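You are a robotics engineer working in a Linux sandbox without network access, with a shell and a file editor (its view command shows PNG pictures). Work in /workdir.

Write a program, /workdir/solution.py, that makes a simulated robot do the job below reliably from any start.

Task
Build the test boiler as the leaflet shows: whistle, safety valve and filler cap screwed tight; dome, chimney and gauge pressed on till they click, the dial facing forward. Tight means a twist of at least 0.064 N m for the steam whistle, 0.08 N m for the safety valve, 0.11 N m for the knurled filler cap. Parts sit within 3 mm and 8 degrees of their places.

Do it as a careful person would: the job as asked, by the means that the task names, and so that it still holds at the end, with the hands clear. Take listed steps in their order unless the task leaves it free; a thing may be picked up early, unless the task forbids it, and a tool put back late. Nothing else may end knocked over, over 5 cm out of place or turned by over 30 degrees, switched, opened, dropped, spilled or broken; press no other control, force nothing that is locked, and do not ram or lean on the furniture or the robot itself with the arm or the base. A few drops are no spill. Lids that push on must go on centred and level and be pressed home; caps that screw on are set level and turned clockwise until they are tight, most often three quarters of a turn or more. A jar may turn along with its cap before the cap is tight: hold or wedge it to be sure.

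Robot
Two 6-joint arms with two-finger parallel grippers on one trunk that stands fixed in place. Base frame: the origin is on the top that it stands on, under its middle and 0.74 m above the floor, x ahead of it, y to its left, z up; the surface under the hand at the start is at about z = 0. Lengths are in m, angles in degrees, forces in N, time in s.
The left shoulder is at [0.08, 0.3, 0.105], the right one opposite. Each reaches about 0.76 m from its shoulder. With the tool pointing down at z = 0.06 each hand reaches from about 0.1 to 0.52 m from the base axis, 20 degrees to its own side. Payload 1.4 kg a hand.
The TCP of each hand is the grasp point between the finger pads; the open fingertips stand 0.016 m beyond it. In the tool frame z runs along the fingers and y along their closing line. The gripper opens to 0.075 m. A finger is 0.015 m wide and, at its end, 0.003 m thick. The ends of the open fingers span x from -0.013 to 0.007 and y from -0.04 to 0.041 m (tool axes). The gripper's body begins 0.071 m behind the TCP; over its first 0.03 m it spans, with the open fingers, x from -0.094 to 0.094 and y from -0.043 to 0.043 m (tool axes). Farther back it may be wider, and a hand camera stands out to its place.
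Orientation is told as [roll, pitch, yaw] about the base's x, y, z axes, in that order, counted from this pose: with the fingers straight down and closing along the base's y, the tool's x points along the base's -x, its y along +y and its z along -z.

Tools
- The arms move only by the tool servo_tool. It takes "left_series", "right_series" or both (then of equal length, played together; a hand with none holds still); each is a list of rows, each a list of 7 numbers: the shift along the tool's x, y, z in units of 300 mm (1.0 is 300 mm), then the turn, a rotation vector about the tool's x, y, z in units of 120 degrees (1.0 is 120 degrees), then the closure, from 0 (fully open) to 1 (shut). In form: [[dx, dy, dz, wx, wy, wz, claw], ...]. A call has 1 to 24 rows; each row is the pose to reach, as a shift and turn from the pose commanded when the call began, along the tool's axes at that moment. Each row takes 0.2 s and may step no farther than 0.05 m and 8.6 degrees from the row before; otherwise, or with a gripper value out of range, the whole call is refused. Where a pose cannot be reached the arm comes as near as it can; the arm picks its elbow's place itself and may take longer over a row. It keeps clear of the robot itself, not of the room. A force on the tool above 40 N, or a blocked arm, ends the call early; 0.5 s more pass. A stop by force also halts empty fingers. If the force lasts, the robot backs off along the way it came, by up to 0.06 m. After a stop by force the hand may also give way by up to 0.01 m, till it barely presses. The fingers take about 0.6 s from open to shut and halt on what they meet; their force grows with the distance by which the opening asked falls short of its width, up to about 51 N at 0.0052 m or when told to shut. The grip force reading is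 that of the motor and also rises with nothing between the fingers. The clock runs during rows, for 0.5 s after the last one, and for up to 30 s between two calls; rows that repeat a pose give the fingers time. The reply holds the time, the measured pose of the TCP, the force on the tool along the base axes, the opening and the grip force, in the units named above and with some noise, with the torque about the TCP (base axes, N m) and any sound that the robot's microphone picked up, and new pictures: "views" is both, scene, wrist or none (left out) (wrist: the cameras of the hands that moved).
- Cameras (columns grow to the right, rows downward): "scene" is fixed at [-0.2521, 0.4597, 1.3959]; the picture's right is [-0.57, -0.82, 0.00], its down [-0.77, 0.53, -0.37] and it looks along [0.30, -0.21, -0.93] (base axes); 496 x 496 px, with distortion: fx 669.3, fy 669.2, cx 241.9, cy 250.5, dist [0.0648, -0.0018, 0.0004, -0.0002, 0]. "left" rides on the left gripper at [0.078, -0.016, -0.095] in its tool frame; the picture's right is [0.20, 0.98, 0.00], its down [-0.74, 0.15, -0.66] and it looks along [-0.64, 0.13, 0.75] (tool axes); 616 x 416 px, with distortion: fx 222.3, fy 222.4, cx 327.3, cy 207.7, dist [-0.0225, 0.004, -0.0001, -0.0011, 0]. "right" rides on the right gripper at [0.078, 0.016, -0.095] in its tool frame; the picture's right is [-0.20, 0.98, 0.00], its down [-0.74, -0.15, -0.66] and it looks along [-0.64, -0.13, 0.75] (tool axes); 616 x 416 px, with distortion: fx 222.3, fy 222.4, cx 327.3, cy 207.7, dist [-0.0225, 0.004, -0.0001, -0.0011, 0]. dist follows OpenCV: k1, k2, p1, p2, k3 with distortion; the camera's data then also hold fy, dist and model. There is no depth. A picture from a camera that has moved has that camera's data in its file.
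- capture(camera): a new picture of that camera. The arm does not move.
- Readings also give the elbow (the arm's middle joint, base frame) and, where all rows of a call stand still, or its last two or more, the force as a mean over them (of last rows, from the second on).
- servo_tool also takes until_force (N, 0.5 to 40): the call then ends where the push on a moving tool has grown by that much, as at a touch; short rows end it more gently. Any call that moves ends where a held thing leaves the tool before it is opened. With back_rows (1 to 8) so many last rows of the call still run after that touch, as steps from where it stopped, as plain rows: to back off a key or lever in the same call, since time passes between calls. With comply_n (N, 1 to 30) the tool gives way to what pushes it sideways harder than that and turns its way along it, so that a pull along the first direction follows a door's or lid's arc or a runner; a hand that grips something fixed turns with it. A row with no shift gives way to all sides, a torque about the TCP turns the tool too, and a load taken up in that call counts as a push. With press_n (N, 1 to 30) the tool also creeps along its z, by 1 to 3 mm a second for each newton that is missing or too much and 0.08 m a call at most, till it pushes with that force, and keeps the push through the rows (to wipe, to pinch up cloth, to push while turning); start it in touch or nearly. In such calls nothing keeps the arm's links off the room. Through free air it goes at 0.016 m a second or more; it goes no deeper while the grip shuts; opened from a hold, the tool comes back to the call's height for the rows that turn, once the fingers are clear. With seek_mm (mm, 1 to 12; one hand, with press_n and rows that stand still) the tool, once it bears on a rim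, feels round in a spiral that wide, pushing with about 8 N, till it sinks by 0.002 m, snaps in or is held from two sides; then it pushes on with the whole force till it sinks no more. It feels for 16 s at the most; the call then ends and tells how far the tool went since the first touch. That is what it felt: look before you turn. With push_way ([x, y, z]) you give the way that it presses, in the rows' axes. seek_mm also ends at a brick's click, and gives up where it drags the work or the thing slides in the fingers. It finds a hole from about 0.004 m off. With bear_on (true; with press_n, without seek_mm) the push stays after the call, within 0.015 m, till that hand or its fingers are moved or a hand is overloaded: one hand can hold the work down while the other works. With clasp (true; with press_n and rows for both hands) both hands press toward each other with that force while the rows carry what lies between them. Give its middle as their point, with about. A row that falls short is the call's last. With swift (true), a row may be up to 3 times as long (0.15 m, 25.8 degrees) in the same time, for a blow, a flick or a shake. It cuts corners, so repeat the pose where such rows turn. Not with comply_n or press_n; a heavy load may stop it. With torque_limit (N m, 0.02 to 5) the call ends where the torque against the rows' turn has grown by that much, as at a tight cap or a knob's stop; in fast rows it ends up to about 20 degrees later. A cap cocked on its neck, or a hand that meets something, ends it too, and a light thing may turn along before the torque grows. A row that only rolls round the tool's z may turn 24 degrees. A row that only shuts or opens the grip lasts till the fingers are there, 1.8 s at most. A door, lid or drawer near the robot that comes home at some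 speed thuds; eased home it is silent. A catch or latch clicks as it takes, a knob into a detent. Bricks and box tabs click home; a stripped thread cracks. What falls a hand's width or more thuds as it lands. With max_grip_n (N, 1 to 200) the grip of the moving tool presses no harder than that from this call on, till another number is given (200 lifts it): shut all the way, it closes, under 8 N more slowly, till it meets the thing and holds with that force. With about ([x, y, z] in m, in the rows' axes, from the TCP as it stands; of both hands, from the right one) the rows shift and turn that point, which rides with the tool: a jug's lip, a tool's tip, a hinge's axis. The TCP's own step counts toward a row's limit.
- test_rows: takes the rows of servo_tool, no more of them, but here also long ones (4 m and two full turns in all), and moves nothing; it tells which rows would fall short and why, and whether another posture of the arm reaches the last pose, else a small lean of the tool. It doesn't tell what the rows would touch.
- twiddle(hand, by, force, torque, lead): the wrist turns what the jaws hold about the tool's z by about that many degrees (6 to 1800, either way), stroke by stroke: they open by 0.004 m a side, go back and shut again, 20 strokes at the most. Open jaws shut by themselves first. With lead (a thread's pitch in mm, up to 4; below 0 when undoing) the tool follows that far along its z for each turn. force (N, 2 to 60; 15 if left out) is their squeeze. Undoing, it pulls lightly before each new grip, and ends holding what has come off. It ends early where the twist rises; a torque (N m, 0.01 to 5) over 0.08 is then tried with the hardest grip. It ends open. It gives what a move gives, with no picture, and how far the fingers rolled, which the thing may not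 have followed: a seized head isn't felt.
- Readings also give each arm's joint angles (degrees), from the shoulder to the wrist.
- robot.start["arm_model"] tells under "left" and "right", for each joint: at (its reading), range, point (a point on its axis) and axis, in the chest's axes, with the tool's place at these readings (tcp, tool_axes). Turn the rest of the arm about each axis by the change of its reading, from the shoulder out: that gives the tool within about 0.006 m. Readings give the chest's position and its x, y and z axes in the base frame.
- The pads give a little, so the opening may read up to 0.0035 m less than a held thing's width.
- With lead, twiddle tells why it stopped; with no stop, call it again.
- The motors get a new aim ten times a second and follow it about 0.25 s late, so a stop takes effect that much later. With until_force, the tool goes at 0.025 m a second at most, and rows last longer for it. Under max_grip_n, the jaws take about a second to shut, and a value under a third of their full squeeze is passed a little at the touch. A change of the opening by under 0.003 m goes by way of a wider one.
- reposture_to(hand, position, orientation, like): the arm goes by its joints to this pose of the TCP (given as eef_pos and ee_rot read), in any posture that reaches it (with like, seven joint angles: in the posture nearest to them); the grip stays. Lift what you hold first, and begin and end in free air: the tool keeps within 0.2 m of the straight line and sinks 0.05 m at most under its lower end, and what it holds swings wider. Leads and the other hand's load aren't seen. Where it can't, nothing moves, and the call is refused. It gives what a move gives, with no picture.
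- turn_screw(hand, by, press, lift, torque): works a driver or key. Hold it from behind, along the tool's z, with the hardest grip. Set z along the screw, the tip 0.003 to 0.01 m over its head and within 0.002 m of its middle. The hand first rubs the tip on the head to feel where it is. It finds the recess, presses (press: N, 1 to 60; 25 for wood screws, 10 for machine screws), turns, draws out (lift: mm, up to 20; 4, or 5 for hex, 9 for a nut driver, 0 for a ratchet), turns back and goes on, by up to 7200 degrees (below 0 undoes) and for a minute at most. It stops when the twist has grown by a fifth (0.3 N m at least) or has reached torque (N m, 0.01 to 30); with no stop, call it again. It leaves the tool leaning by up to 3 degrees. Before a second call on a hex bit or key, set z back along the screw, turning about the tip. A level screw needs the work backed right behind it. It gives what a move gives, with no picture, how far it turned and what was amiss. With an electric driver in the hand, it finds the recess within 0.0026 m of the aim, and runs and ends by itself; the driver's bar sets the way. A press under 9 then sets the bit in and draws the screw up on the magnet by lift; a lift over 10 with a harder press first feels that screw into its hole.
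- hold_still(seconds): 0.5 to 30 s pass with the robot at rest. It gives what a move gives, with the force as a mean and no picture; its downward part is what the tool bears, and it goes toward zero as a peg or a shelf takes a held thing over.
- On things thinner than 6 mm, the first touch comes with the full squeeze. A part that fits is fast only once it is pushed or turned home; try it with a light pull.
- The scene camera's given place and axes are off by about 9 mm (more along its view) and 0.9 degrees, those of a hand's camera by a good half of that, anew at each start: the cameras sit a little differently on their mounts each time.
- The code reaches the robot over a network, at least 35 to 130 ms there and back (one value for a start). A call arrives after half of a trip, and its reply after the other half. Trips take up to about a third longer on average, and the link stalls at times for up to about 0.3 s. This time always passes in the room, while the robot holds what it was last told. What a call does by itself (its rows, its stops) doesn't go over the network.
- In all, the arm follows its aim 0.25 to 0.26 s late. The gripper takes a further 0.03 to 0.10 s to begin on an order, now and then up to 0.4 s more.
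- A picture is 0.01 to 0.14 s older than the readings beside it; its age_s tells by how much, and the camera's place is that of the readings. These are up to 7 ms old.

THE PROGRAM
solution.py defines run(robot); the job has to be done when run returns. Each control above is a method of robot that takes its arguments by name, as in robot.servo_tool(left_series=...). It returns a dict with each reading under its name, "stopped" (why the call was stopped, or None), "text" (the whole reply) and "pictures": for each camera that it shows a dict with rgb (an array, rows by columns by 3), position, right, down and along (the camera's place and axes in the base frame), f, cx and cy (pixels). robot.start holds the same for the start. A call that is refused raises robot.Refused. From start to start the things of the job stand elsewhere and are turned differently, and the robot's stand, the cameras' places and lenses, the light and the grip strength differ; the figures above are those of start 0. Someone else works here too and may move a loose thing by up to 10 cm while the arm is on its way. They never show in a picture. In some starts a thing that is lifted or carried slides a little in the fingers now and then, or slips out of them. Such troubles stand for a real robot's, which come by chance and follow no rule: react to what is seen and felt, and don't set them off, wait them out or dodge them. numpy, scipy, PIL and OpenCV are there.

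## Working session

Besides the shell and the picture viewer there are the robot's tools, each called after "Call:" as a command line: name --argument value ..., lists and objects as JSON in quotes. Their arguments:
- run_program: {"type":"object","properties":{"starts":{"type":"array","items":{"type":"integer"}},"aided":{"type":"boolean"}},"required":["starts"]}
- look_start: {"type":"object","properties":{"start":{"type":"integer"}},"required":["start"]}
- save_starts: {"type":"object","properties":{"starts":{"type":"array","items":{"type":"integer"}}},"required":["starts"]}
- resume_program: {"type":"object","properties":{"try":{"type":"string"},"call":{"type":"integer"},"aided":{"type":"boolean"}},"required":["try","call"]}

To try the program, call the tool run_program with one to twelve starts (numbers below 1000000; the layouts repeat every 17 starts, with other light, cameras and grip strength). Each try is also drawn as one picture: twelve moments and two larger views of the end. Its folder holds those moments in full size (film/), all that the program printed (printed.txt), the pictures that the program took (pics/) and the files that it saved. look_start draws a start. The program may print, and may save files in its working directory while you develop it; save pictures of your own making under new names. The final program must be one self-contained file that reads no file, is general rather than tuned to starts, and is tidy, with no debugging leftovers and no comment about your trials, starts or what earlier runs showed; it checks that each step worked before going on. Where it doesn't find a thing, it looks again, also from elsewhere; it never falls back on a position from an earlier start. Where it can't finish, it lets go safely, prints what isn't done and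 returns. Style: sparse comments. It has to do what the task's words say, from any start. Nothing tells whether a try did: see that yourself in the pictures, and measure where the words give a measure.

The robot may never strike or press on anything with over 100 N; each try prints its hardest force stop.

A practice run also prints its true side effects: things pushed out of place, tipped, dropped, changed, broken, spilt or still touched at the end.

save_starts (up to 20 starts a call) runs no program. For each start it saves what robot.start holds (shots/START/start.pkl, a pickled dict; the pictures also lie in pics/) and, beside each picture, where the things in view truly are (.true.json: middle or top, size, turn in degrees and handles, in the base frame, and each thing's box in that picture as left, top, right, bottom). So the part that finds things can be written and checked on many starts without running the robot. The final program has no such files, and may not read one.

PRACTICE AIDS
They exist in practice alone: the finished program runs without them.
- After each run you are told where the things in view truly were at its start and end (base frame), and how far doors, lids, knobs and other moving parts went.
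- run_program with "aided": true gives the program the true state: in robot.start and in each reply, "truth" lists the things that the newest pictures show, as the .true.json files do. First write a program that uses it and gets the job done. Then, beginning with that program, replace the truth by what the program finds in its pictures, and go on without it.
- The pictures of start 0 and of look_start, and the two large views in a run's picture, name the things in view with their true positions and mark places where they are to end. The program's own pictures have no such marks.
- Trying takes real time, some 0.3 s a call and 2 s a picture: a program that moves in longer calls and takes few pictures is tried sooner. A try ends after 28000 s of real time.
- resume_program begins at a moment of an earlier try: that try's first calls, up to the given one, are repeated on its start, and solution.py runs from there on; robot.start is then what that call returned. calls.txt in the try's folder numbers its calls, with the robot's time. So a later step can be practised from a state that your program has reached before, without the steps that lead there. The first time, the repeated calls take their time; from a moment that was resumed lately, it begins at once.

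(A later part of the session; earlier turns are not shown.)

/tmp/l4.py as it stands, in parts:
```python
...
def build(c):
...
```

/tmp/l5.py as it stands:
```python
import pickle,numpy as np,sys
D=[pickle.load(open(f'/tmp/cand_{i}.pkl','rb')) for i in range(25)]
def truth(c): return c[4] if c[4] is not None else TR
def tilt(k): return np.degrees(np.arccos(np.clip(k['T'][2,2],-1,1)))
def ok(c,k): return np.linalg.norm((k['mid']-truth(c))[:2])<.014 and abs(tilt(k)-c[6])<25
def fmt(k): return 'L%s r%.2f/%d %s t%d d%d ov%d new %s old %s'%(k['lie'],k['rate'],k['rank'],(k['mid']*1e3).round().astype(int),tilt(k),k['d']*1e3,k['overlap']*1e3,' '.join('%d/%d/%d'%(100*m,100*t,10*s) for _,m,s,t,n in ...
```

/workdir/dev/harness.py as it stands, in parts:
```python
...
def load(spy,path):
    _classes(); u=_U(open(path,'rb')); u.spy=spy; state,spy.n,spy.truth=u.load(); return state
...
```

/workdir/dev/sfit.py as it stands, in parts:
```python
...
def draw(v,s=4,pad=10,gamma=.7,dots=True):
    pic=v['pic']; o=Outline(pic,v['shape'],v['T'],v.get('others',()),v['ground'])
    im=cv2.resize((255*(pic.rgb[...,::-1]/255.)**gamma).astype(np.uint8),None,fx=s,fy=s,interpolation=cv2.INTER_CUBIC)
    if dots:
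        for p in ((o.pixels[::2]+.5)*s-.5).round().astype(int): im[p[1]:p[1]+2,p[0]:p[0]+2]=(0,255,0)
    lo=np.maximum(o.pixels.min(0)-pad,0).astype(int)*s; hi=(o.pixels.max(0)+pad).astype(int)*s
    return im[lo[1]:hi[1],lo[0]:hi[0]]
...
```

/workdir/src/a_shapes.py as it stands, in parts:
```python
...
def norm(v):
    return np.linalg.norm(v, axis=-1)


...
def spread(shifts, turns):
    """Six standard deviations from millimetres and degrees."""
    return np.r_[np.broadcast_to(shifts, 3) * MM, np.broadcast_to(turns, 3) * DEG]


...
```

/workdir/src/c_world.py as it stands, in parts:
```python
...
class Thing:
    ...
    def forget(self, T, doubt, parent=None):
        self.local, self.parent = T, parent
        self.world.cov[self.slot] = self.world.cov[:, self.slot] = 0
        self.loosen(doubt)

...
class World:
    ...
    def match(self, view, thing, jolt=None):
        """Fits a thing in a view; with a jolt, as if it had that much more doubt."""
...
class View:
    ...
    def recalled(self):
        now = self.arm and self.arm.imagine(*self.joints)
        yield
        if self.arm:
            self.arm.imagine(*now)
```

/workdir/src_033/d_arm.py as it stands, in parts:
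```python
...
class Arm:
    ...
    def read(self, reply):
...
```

```bash
cd /workdir; export OMP_NUM_THREADS=1; cat >> /tmp/l5.py <<'E'
TR=np.array([.154,.027,.02])
def ok(c,k): return np.linalg.norm((k['mid']-truth(c))[:2])<.02 and abs(tilt(k)-c[6])<28
def score(k,m,kt=.5,base=.3,prior=.15,pb=.6,kd=0.,fall=.04,low=-9,hi=False):
    if k['new'][0][0]>=m or k['overlap']>.006: return -9
    o=np.array([(s,mm+kt*t) for mm,s,t,n in k['old']])
    b=(o[:,0]@o[:,1]+prior*pb)/(o[:,0].sum()+prior)
    return sum(s*max(mm+kt*t-b-base-fall*(k['lie'] is not None),low) for v,mm,s,t,n in k['new'] if v<m)-kd*k['d']
def table(show=False,thr=None,**p):
    rows=[]
    for c,K in D:
        r=[]
        for m in (2,3,4):
            T=max([score(k,m,**p) for k in K if ok(c,k)]+[-9]); F=max([score(k,m,**p) for k in K if not ok(c,k) and np.linalg.norm((k['mid']-truth(c))[:2])>=.025]+[-9]); N=max([score(k,m,**p) for k in K if not ok(c,k) and np.linalg.norm((k['mid']-truth(c))[:2])<.025]+[-9]); r+=[T,N,F]
        rows.append(r)
        if show: print('%s %-8s %3d'%(c[0][-3:],c[1],c[6]),' | '.join('%5.2f %5.2f %5.2f'%tuple(r[i:i+3]) for i in (0,3,6)))
    return np.array(rows)
E
python3 - <<'E'
exec(open('/tmp/l5.py').read())
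table(True,base=.2,kd=.5)
E
```

```text
102 burner   180  0.12 -0.08 -0.18 |  0.12 -0.08 -0.18 |  0.12 -0.08 -0.18
102 valve     92  0.51  0.21 -9.00 |  0.76  0.21 -9.00 |  0.76  0.21 -9.00
102 cap        0  0.10 -0.53 -9.00 |  0.10 -0.53 -9.00 |  0.10 -0.53 -9.00
102 gauge     92  0.41 -9.00  0.09 |  0.30 -9.00  0.21 |  0.88 -9.00  0.25
103 burner     0 11.73  0.14  0.28 | 11.73  0.14  0.28 | 11.73  0.14  0.28
103 cap      180  0.84  0.74 -9.00 |  0.84  0.74 -9.00 |  0.84  0.74 -9.00
103 valve     92  0.74  0.14 -0.13 |  0.74  0.14 -0.13 |  0.74  0.14 -0.13
103 dome       0 13.87  0.28 -0.24 | 13.87  0.28 -0.24 | 13.87  0.28 -0.24
106 cap        0  0.90  0.86 -9.00 |  0.90  0.86 -9.00 |  0.90  0.86 -9.00
106 valve      0  0.97  1.13 -9.00 |  0.97  1.13 -9.00 |  0.97  1.13 -9.00
106 burner     0  0.23  0.35  0.07 |  0.23  0.35  0.07 |  0.23  0.35  0.07
106 dome      93 -9.00 -9.00 -9.00 | -9.00 -9.00 -9.00 |  0.26  0.28 -0.39
112 dome       0  0.02 13.42 -9.00 |  0.02 13.42 -9.00 |  0.02 13.42 -9.00
112 cap        0 -9.00  0.11 -9.00 | -9.00  0.23 -9.00 |  0.74  0.64 -9.00
112 valve      0  0.90  1.14 -9.00 |  0.90  1.14 -9.00 |  0.90  1.14 -9.00
112 gauge      0 -9.00 -9.00  0.06 | -9.00 -9.00  0.07 | -0.26 -9.00 -0.11
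114 burner     0  0.84  0.40  1.70 |  0.84  0.40  1.70 |  0.84  0.40  1.70
114 gauge      0  0.09 -9.00 -0.75 |  0.09 -9.00 -0.75 |  0.09 -9.00 -0.75
114 whistle   92  0.72 -0.01  0.18 |  0.72 -0.01  0.18 |  0.72 -0.01  0.18
114 dome       0 -0.22 -0.14 -9.00 | -0.22 -0.14 -9.00 | -0.22 -0.14 -9.00
117 chimney   91  1.01  0.42 -9.00 |  1.01  0.42 -9.00 |  1.01  0.42 -9.00
117 gauge     73  0.10  0.13  0.14 |  0.10  0.13  0.01 |  0.08  0.07 -0.25
117 cap       85 -9.00  0.13  0.11 | -9.00  0.13  0.11 |  0.40  0.29  0.18
117 burner   180 -9.00 -9.00  0.09 | -9.00 -9.00  0.02 | -1.54 -1.81  0.15
109 burner   117  0.37  0.55 -0.21 |  0.44  0.68 -0.22 |  1.25  0.51 -0.49
```

```bash
cd /workdir; export OMP_NUM_THREADS=1; python3 - <<'E'
s=open('/tmp/l5.py').read()
s=s.replace("[(s,mm+kt*t) for","[(s*(mm>-1),max(mm,0)+kt*t) for").replace("s*max(mm+kt*t-b","s*max(max(mm,0)+kt*t-b")
open('/tmp/l5.py','w').write(s); exec(s)
p=dict(base=.2,kd=.5,pb=.4,prior=.3,fall=.06)
table(True,**p)
for i in (2,9,10,12,13,14,15,17,19,24):
    c,K=D[i]; print(c[0][-3:],c[1],c[4],c[6],len(K))
    sc=lambda k:score(k,4,**p)
    for k in sorted([k for k in K if ok(c,k)],key=sc)[::-1][:1]: print('  T %.2f'%sc(k),fmt(k))
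    for k in sorted([k for k in K if not ok(c,k)],key=sc)[::-1][:1]: print('  F %.2f'%sc(k),fmt(k))
E
```

```text
102 burner   180  0.07 -0.09  0.07 |  0.07 -0.09  0.07 |  0.07 -0.09  0.07
102 valve     92  0.46  0.14 -9.00 |  0.68  0.11 -9.00 |  0.68  0.11 -9.00
102 cap        0  0.22 -0.17 -9.00 |  0.22 -0.17 -9.00 |  0.22 -0.17 -9.00
102 gauge     92  0.38 -9.00  0.05 |  0.23 -9.00  0.14 |  0.76 -9.00  0.15
103 burner     0  0.49  0.09  0.24 |  0.49  0.09  0.24 |  0.49  0.09  0.24
103 cap      180  0.78  0.71 -9.00 |  0.78  0.71 -9.00 |  0.78  0.71 -9.00
103 valve     92  0.68  0.07 -0.18 |  0.68  0.07 -0.18 |  0.68  0.07 -0.18
103 dome       0  0.67  0.24 -0.28 |  0.67  0.24 -0.28 |  0.67  0.24 -0.28
106 cap        0  0.87  0.80 -9.00 |  0.87  0.80 -9.00 |  0.87  0.80 -9.00
106 valve      0  0.91  1.08 -9.00 |  0.91  1.08 -9.00 |  0.91  1.08 -9.00
106 burner     0  0.24  0.30  0.05 |  0.24  0.30  0.05 |  0.24  0.30  0.05
106 dome      93 -9.00 -9.00 -9.00 | -9.00 -9.00 -9.00 |  0.23  0.24 -0.42
112 dome       0  0.42  0.41 -9.00 |  0.42  0.41 -9.00 |  0.42  0.41 -9.00
112 cap        0 -9.00  0.05 -9.00 | -9.00  0.15 -9.00 |  0.71  0.52 -9.00
112 valve      0  0.85  1.08 -9.00 |  0.85  1.08 -9.00 |  0.85  1.08 -9.00
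112 gauge      0 -9.00 -9.00  0.02 | -9.00 -9.00  0.07 |  0.34 -9.00 -0.10
114 burner     0  0.88  0.37 -0.16 |  0.88  0.37 -0.16 |  0.88  0.37 -0.16
114 gauge      0  0.49 -9.00 -0.35 |  0.49 -9.00 -0.35 |  0.49 -9.00 -0.35
114 whistle   92  0.69 -0.04  0.16 |  0.69 -0.04  0.16 |  0.69 -0.04  0.16
114 dome       0 -0.02 -0.09 -9.00 | -0.02 -0.09 -9.00 | -0.02 -0.09 -9.00
117 chimney   91  0.97  0.37 -9.00 |  0.97  0.37 -9.00 |  0.97  0.37 -9.00
117 gauge     73  0.06  0.08  0.10 |  0.06  0.08 -0.05 |  0.01 -0.00 -0.33
117 cap       85 -9.00  0.09  0.10 | -9.00  0.09  0.10 |  0.33  0.22  0.15
117 burner   180 -9.00 -9.00  0.10 | -9.00 -9.00 -0.03 | -0.90 -1.12  0.05
109 burner   117  0.31  0.47 -0.23 |  0.35  0.57 -0.25 |  1.18  0.36 -0.54
102 cap [ 0.132 -0.151  0.014] 0 28
  T 0.22 LNone r0.89/1 [ 132 -151   14] t0 d2 ov-41 new 51/46/10 43/47/10 old 
  F -0.17 L180 r0.84/1 [ 131 -151   16] t177 d2 ov-42 new 32/47/10 35/45/10 old 
106 valve [ 0.137 -0.104  0.02 ] 0 15
  T 0.91 L0 r0.91/1 [142 -99  18] t15 d5 ov-20 new 51/54/10 52/52/10 old 1/1/6 1/1/5 0/1/6
  F 1.08 L0 r0.17/4 [143 -95  16] t29 d9 ov-19 new 61/73/10 47/52/10 old 0/2/10 0/3/10 0/1/10
106 burner [0.114 0.551 0.012] 0 26
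  T 0.24 LNone r0.39/1 [121 559  14] t0 d156 ov-45 new 27/69/10 27/70/10 old 0/44/10 1/51/10
  F 0.30 L150 r0.56/4 [122 550  20] t172 d148 ov-44 new 39/25/10 46/24/10 old 0/7/10 3/10/10
112 dome [ 0.224 -0.472  0.018] 0 26
  T 0.42 LNone r1.09/1 [ 232 -468   18] t0 d3 ov-18 new 53/52/10 57/50/10 old 
  F 0.41 L120 r0.91/2 [ 231 -470   19] t139 d4 ov-24 new 48/49/10 29/44/10 old 
112 cap [ 0.138 -0.593  0.014] 0 27
  T 0.71 LNone r0.95/1 [ 147 -592   13] t0 d71 ov-39 new 55/49/9 33/22/10 29/29/10 52/32/3 old 1/1/5
  F 0.52 L180 r0.84/1 [ 147 -591   15] t172 d71 ov-40 new 43/52/10 29/22/10 25/30/10 48/32/5 old 0/1/6
112 valve [ 0.191 -0.484  0.02 ] 0 18
  T 0.85 L0 r0.17/3 [ 200 -488   17] t19 d51 ov-7 new 52/49/10 52/52/10 old 0/4/10 0/9/10
  F 1.08 L70 r0.41/2 [ 204 -500    3] t31 d62 ov-4 new 49/68/10 62/63/9 old 0/0/10 0/3/9
112 gauge [ 0.207 -0.602  0.027] 0 10
  T 0.34 LNone r0.76/1 [ 217 -600   25] t0 d52 ov-23 new 62/59/10 40/27/10 47/42/10 old 
  F -0.10 LNone r0.52/2 [ 275 -517   26] t0 d55 ov-14 new 32/31/10 19/35/10 36/25/10 4/39/10 old 3/34/10 1/19/7 7/37/6
114 gauge [ 0.201 -0.595  0.027] 0 10
  T 0.49 LNone r0.84/1 [ 206 -590   26] t0 d0 ov-23 new 69/56/10 53/36/10 old 
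  F -0.35 LNone r0.41/2 [ 224 -584   28] t0 d18 ov-24 new 25/33/10 23/39/10 old 
114 dome [ 0.227 -0.464  0.018] 0 27
  T -0.02 LNone r1.02/1 [ 232 -456   19] t0 d1 ov-21 new 69/47/10 68/47/10 old 73/29/4
  F -0.09 L90 r0.85/4 [ 230 -456   17] t95 d2 ov-22 new 35/44/10 31/45/10 old 
109 burner None 117 27
  T 1.18 L90 r0.50/3 [150  29  19] t118 d37 ov2 new 48/49/10 51/55/10 53/56/10 48/56/10 old 1/29/10
  F 0.36 L90 r0.53/1 [145  29  20] t78 d33 ov-9 new 36/50/10 34/54/10 18/57/10 3/27/10 old 0/6/10
```

```bash
cd /workdir; export OMP_NUM_THREADS=1; cat > /tmp/l6.py <<'E'
__name__='x'; exec(open('/tmp/l4.py').read()); 
rows=[]
for i in (9,14):
    c,K=pickle.load(open(f'/tmp/cand_{i}.pkl','rb')); job,new,old=build(c); w=job.world; th=job.things[c[1]]; r=[]
    for k in K:
        if k['lie'] is None: print(i,k['rate'],k['mid'],k['new'])
    k=[k for k in K if k['lie'] is None][0]; th.forget(k['T'],spread((5,5,4),(.1,.1,3))); th.jolt=None; th.ground='tray'
    for v in new[:2]:
        with v.recalled():
            f=w.match(v,th); d=dict(pic=v.picture,shape=th.shape,T=f.T,ground='tray'); r+=[cv2.resize(draw(d,8,12,dots=x),(300,300)) for x in (0,1)]; print(f.score)
    rows.append(np.hstack(r))
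cv2.imwrite('/workdir/v/l6.png',np.vstack(rows))
E
python3 /tmp/l6.py
```

```text
9 0.9112464904785156 [ 0.14 -0.1   0.02] [(0, np.float64(0.4370122870360337), 1, np.float64(0.4876442128265102), 160), (1, np.float64(0.4603188700253931), 1, np.float64(0.4341747291540492), 129)]
9 0.2603806813557943 [ 0.14 -0.1   0.02] [(1, np.float64(0.44449186783067635), 1, np.float64(0.42810960214189425), 131), (0, np.float64(0.391555300630404), 1, np.float64(0.46288296192729506), 179)]
9 0.1656368891398112 [ 0.14 -0.1   0.02] [(0, np.float64(0.3696006445229883), 1, np.float64(0.500498974533781), 157), (1, np.float64(0.44798359941077603), 1, np.float64(0.4461040899812442), 128)]
0.4352711063154311
0.5263040353060638
14 0.7808218002319336 [ 0.2  -0.48  0.02] [(1, np.float64(0.5266487101411554), 1, np.float64(0.44597382285800685), 124), (0, np.float64(0.4907653745727749), 1, np.float64(0.4232192066429215), 110)]
14 0.23536977767944336 [ 0.2  -0.48  0.02] [(1, np.float64(0.42403279258713267), 1, np.float64(0.43092637890884833), 124), (0, np.float64(0.4467517377460426), 1, np.float64(0.4105874599739521), 112)]
14 0.17009372711181642 [ 0.2  -0.48  0.01] [(0, np.float64(0.49917558338311246), 1, np.float64(0.43196408575124867), 111), (1, np.float64(0.5064504122363195), 1, np.float64(0.4627221204895222), 120)]
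0.5348259107366791
0.529785171860476
```

View /workdir/v/l6.png

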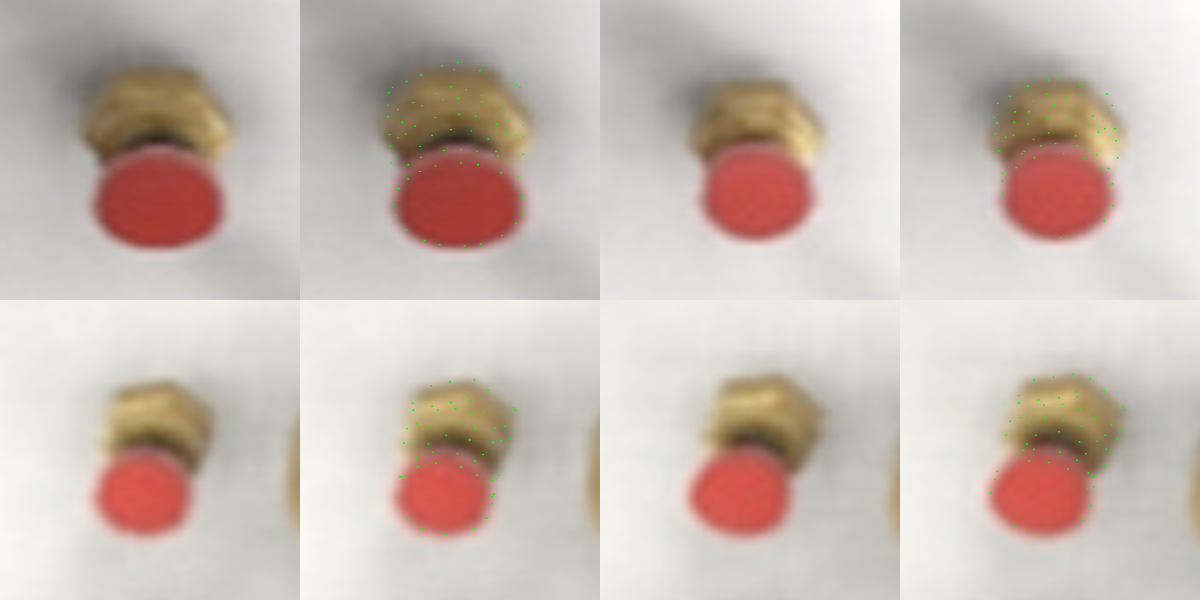

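```bash
cd /workdir; export OMP_NUM_THREADS=1; python3 - <<'E'
import pickle,numpy as np
for run in ('032_start87','032_start92','033_start109'):
    st,log=pickle.load(open(f'/workdir/runs/{run}/log.pkl','rb'))
    for n,(k,kw,r,tag) in enumerate(log):
        if k=='servo_tool' and r.get('stopped') and 'left the tool' in r['stopped']:
            h=[x for x in kw if x.endswith('_series')][0][:-7]
            print(run,n+1,r['stopped'][:90])
            for k2,kw2,r2,tag2 in log[n-5:n+1]:
                if k2=='servo_tool': print('   ',r2['time_s'],len(kw2[h+'_series']),r2[h+'_eef_pos'],r2[h+'_finger_gap'],tag2)
E
grep -c . runs/032_start87/dbg.txt; grep -h -E "JOLT" runs/03[23]*/dbg.txt | grep -E "lifted|look" | cut -c1-170 | head -12
```

```text
032_start87 46 stopped in row 10 (left hand): the held thing left the tool; the commanded pose is now the
    96.3 23 [0.1247, 0.4591, 0.0286] 0.0479 sight
    98.9 3 [0.1245, 0.4593, 0.0286] 0.0294 sight
    102.0 10 [0.1257, 0.4586, 0.0691] 0.0002 held
032_start87 105 stopped in row 10 (left hand): the held thing left the tool; the commanded pose is now the
    218.2 5 [0.2021, 0.5085, 0.0445] 0.0742 sight
    221.6 3 [0.2019, 0.5086, 0.0442] 0.0555 sight
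    225.3 10 [0.2027, 0.5032, 0.1002] 0.0 held
033_start109 45 stopped in row 8 (right hand): the held thing left the tool; the commanded pose is now the
    82.6 3 [0.1123, 0.0501, 0.0326] 0.0294 sight
    85.5 10 [0.1158, 0.0487, 0.0644] 0.0294 held
    88.4 12 [0.108, -0.0253, 0.1753] 0.0001 lifted
425
n758 t1600 r g11.1 F[ 0 -3 -2] look [0.43 n313 s0.4] [0.10 n335 s1.2 BAD] [0.67 n156 s0.6 g0.25 JOLT] off [-0.51 -1.1  56.39 -2.87 -2.57 -0.33] err[-5.7  3.6  1.4] tilt3 
n1030 t2158 r g11.1 F[ 0  0 -2] look [0.39 n273 s2.1] [0.08 n324 s2.3 BAD] [0.57 n155 s1.1 g0.25 JOLT] off [ 1.44 -3.09  5.68 -0.54 -0.07 -0.09] err[-4.1  3.9  0.3] tilt1
n1096 t2272 r g10.9 F[-1 -3 -2] look [0.41 n337 s0.2] [0.07 n343 s2.8 BAD] [0.74 n140 s0.9 g0.25 JOLT] off [ 0.03 -4.39 62.24 -3.42 -0.75 -0.87] err[-4.7  4.   0.8] tilt3
n137 t321 r g55.5 F[ 2  3 -1] look [0.64 n123 s1.7] [0.24 n1257 s0.8 g0.09 JOLT] off [-1.21  0.19  0.69  1.61  0.73  0.01] err[-0.9  1.2 -0.3] tilt1 hand [ 0.23  0.29  1.
n411 t937 r g20.1 F[ 1 -2  0] look [0.39 n504 s2.0] [0.27 n789 s0.9] [0.51 n105 s0.8 g0.11 JOLT] off [ 2.63 20.12 34.27 -0.59  3.12 -0.3 ] err[ 0.6 -0.3 -1.5] tilt4 hand 
n628 t1418 r g21.3 F[2 2 1] look [0.46 n310 s0.5] [0.39 n709 s1.8] [0.45 n449 s1.8 g0.34 JOLT] off [-0.13 -1.05 35.28 -0.61  0.83  0.12] err[-1.3 -0.2  0.2] tilt1 hand [ 
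n68 t141 l g29.5 F[-3  1 -2] look [0.62 n1291 s1.4] [0.59 n627 s1.1 g0.18 JOLT] off [-2.17  0.43  9.89 -9.78  1.73  0.08] err[-0.2 -1.1 -1.2] tilt10 hand [-0.67  0.19  0.
n72 t137 l g29.5 F[2 0 8] look [0.61 n1128 s1.6] [0.56 n573 s1.5 g0.14 JOLT] off [ 4.61  0.6  -1.07 -0.22 -5.34  0.5 ] err[ 0.6 -2.9 -4.1] tilt6 hand [-2.61  0.19  2.18  
n75 t142 l g37.5 F[-1  0 -3] look [0.63 n1209 s2.2] [0.64 n614 s1.8 g0.23 JOLT] off [ 3.65  0.33 -0.79 -1.8  -4.53  0.42] err[ 0.6 -2.  -3.8] tilt6 hand 
n112 t218 r g55.5 F[ 1  3 -3] look [0.71 n110 s0.1] [0.41 n1239 s1.7 g0.28 JOLT] off [ -3.42  -2.73  32.97 -13.92   1.97  -0.59] err[ 0.4 -0.4 -0.2] tilt14 hand [-0.06 -0
n869 t1852 r g11.2 F[ 0  0 -1] look [0.43 n266 s1.3] [0.09 n303 s1.2 BAD] [0.57 n157 s0.8 g0.19 JOLT] off [ 3.7  -1.29  7.59 -0.55 -2.13  0.03] err[-6.6  0.4  1.9] tilt2 
n1255 t2646 r g11.1 F[ 0 -2 -1] look [0.49 n255 s0.5] [0.17 n314 s2.6 BAD] [0.61 n147 s0.8 g0.22 JOLT] off [ 0.5   0.24  8.1  -0.35 -1.44 -0.06] err[-5.5 -0.4  1.3] tilt2
```

```bash
cd /workdir; export OMP_NUM_THREADS=1; git status 2>/dev/null | head -1; grep -n "gloss" src/*.py | cut -c1-140; grep -n "lies = " src/c_world.py; cat dev/dry.py | head -70 | cut -c1-240
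```

```text
src/a_shapes.py:171:             white=(1.9, .02, .04), gloss=(1.65, .12, .36), finger=(.9, .03, .03))
src/a_shapes.py:240:            box('gloss', (-26.8, 26.8), (-14.8, 14.8), (-.02, 0)),
236:        lies = [Lie(thing)] + [Lie(thing, roll) for roll in ROLLS.get(thing.name, ()) if thing.lost]
# ideal robot stub: checks the built program for reach and python errors (no real pictures). usage: dry.py START[:fault,fault] ...
import sys,pickle,copy,os,json,types,numpy as np
exec(open('/workdir/solution.py').read())
CUR={}; FAULTS=[]
def fault(k):
    k=k+'@'+CUR['step'].part.name if 'step' in CUR else k
    if k in FAULTS: FAULTS.remove(k); return True
_init=Step.__init__
def _i(s,*a,**k): _init(s,*a,**k); CUR.update(step=s,strokes=0)
Step.__init__=_i
def _match(s,view,thing,jolt=None):
    bad='step' in CUR and thing is CUR['step'].thing and jolt is None and (fault('held') if thing.steady else fault('unseen'))
    if bad: CUR['bad']=1
    elif jolt is not None and CUR.pop('bad',0): bad=True
    return types.SimpleNamespace(score=.5,count=100,surprise=1,good=not bad,merit=.6,shown=1,evidence=.3,T=EYE)
World.match=_match
World.accept=lambda *a:None
def _find(s,thing,views,allowed,rise=.3,least=.12):
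    T=CUR['rb'].true(thing.name) if thing.name in CUR['rb'].truth else CUR['default'][thing.name]
    thing.forget(T,spread((2,2,.3),(.1,.1,1))); s.things[thing.name]=thing; thing.lost=False; return True
World.find=_find
_spy=Spy.__init__
def _sp(s,r): _spy(s,r); CUR['rb']=s
Spy.__init__=_sp
Spy.dump=lambda s:None
slim=lambda r,dt:None
Arm.orient=lambda s,t:t.spin(.3)
_stroke=Step.stroke
def _s(s,a):
    if CUR['strokes']>3 and fault('stop'): CUR['halt']=1
    _stroke(s,a); CUR['strokes']+=a; return .4 if CUR['strokes']>1440*DEG else .05
Step.stroke=_s
_bring=Step.bring
def _b(s):
    if fault('slip'): CUR['slip']=1
    _bring(s)
Step.bring=_b
_lg=Step.let_go
def _l(s):
    s.arm.push=np.array([0,0,s.part.weight]); s.arm.move(s.target(0),free=False); _lg(s)
Step.let_go=_l
_dip=Step.dip
def _d(s,aside,*a):
    _dip(s,aside,*a)
    if aside[1]>.003: s.arm.move(s.target(s.part.depth-.0005,aside),free=False); return 0.
    s.arm.move(s.target(s.part.depth-.004,aside),free=False); return -.004
Step.dip=_d
Arm.strain=lambda s,q:np.zeros(6)
save=lambda *a:None
class Refused(Exception): pass
class Rb:
    Refused=Refused
    def __init__(s,i):
        T={}
        if int(i)>33:
            s.start,log=pickle.load(open('/workdir/runs/031_start%s/log.pkl'%i,'rb'))
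            for r in [s.start]+[l[2] for l in log]:
                for t in r.get('truth') or []: T[t['name']]=t
        else:
            s.start=pickle.load(open('/workdir/shots/%s/start.pkl'%i,'rb'))
            for j in (int(i),(int(i)+17)%34):
                for f in('scene','left','right'):
                    if os.path.exists('/workdir/shots/%d/start.pkl'%j):
                        for t in json.load(open('/workdir/shots/%d/pics/000_%s.true.json'%(j,f)))['things']: T.setdefault(t['name'],t)
        s.start['truth']=list(T.values()); s.r=copy.deepcopy(s.start); del s.r['pictures']; s.k={h:Chain(s.start,h) for h in('left','right')}
        s.aim={h:np.array(s.r[h+'_joint angles'])[s.k[h].real]*DEG for h in s.k}; s.q=copy.deepcopy(s.aim); s.pics=0
    def servo_tool(s,**kw):
        for h,k in s.k.items():
            if h+'_series' in kw:
                T=k.forward(s.aim[h])[0]; assert len(kw[h+'_series'])<=24
```

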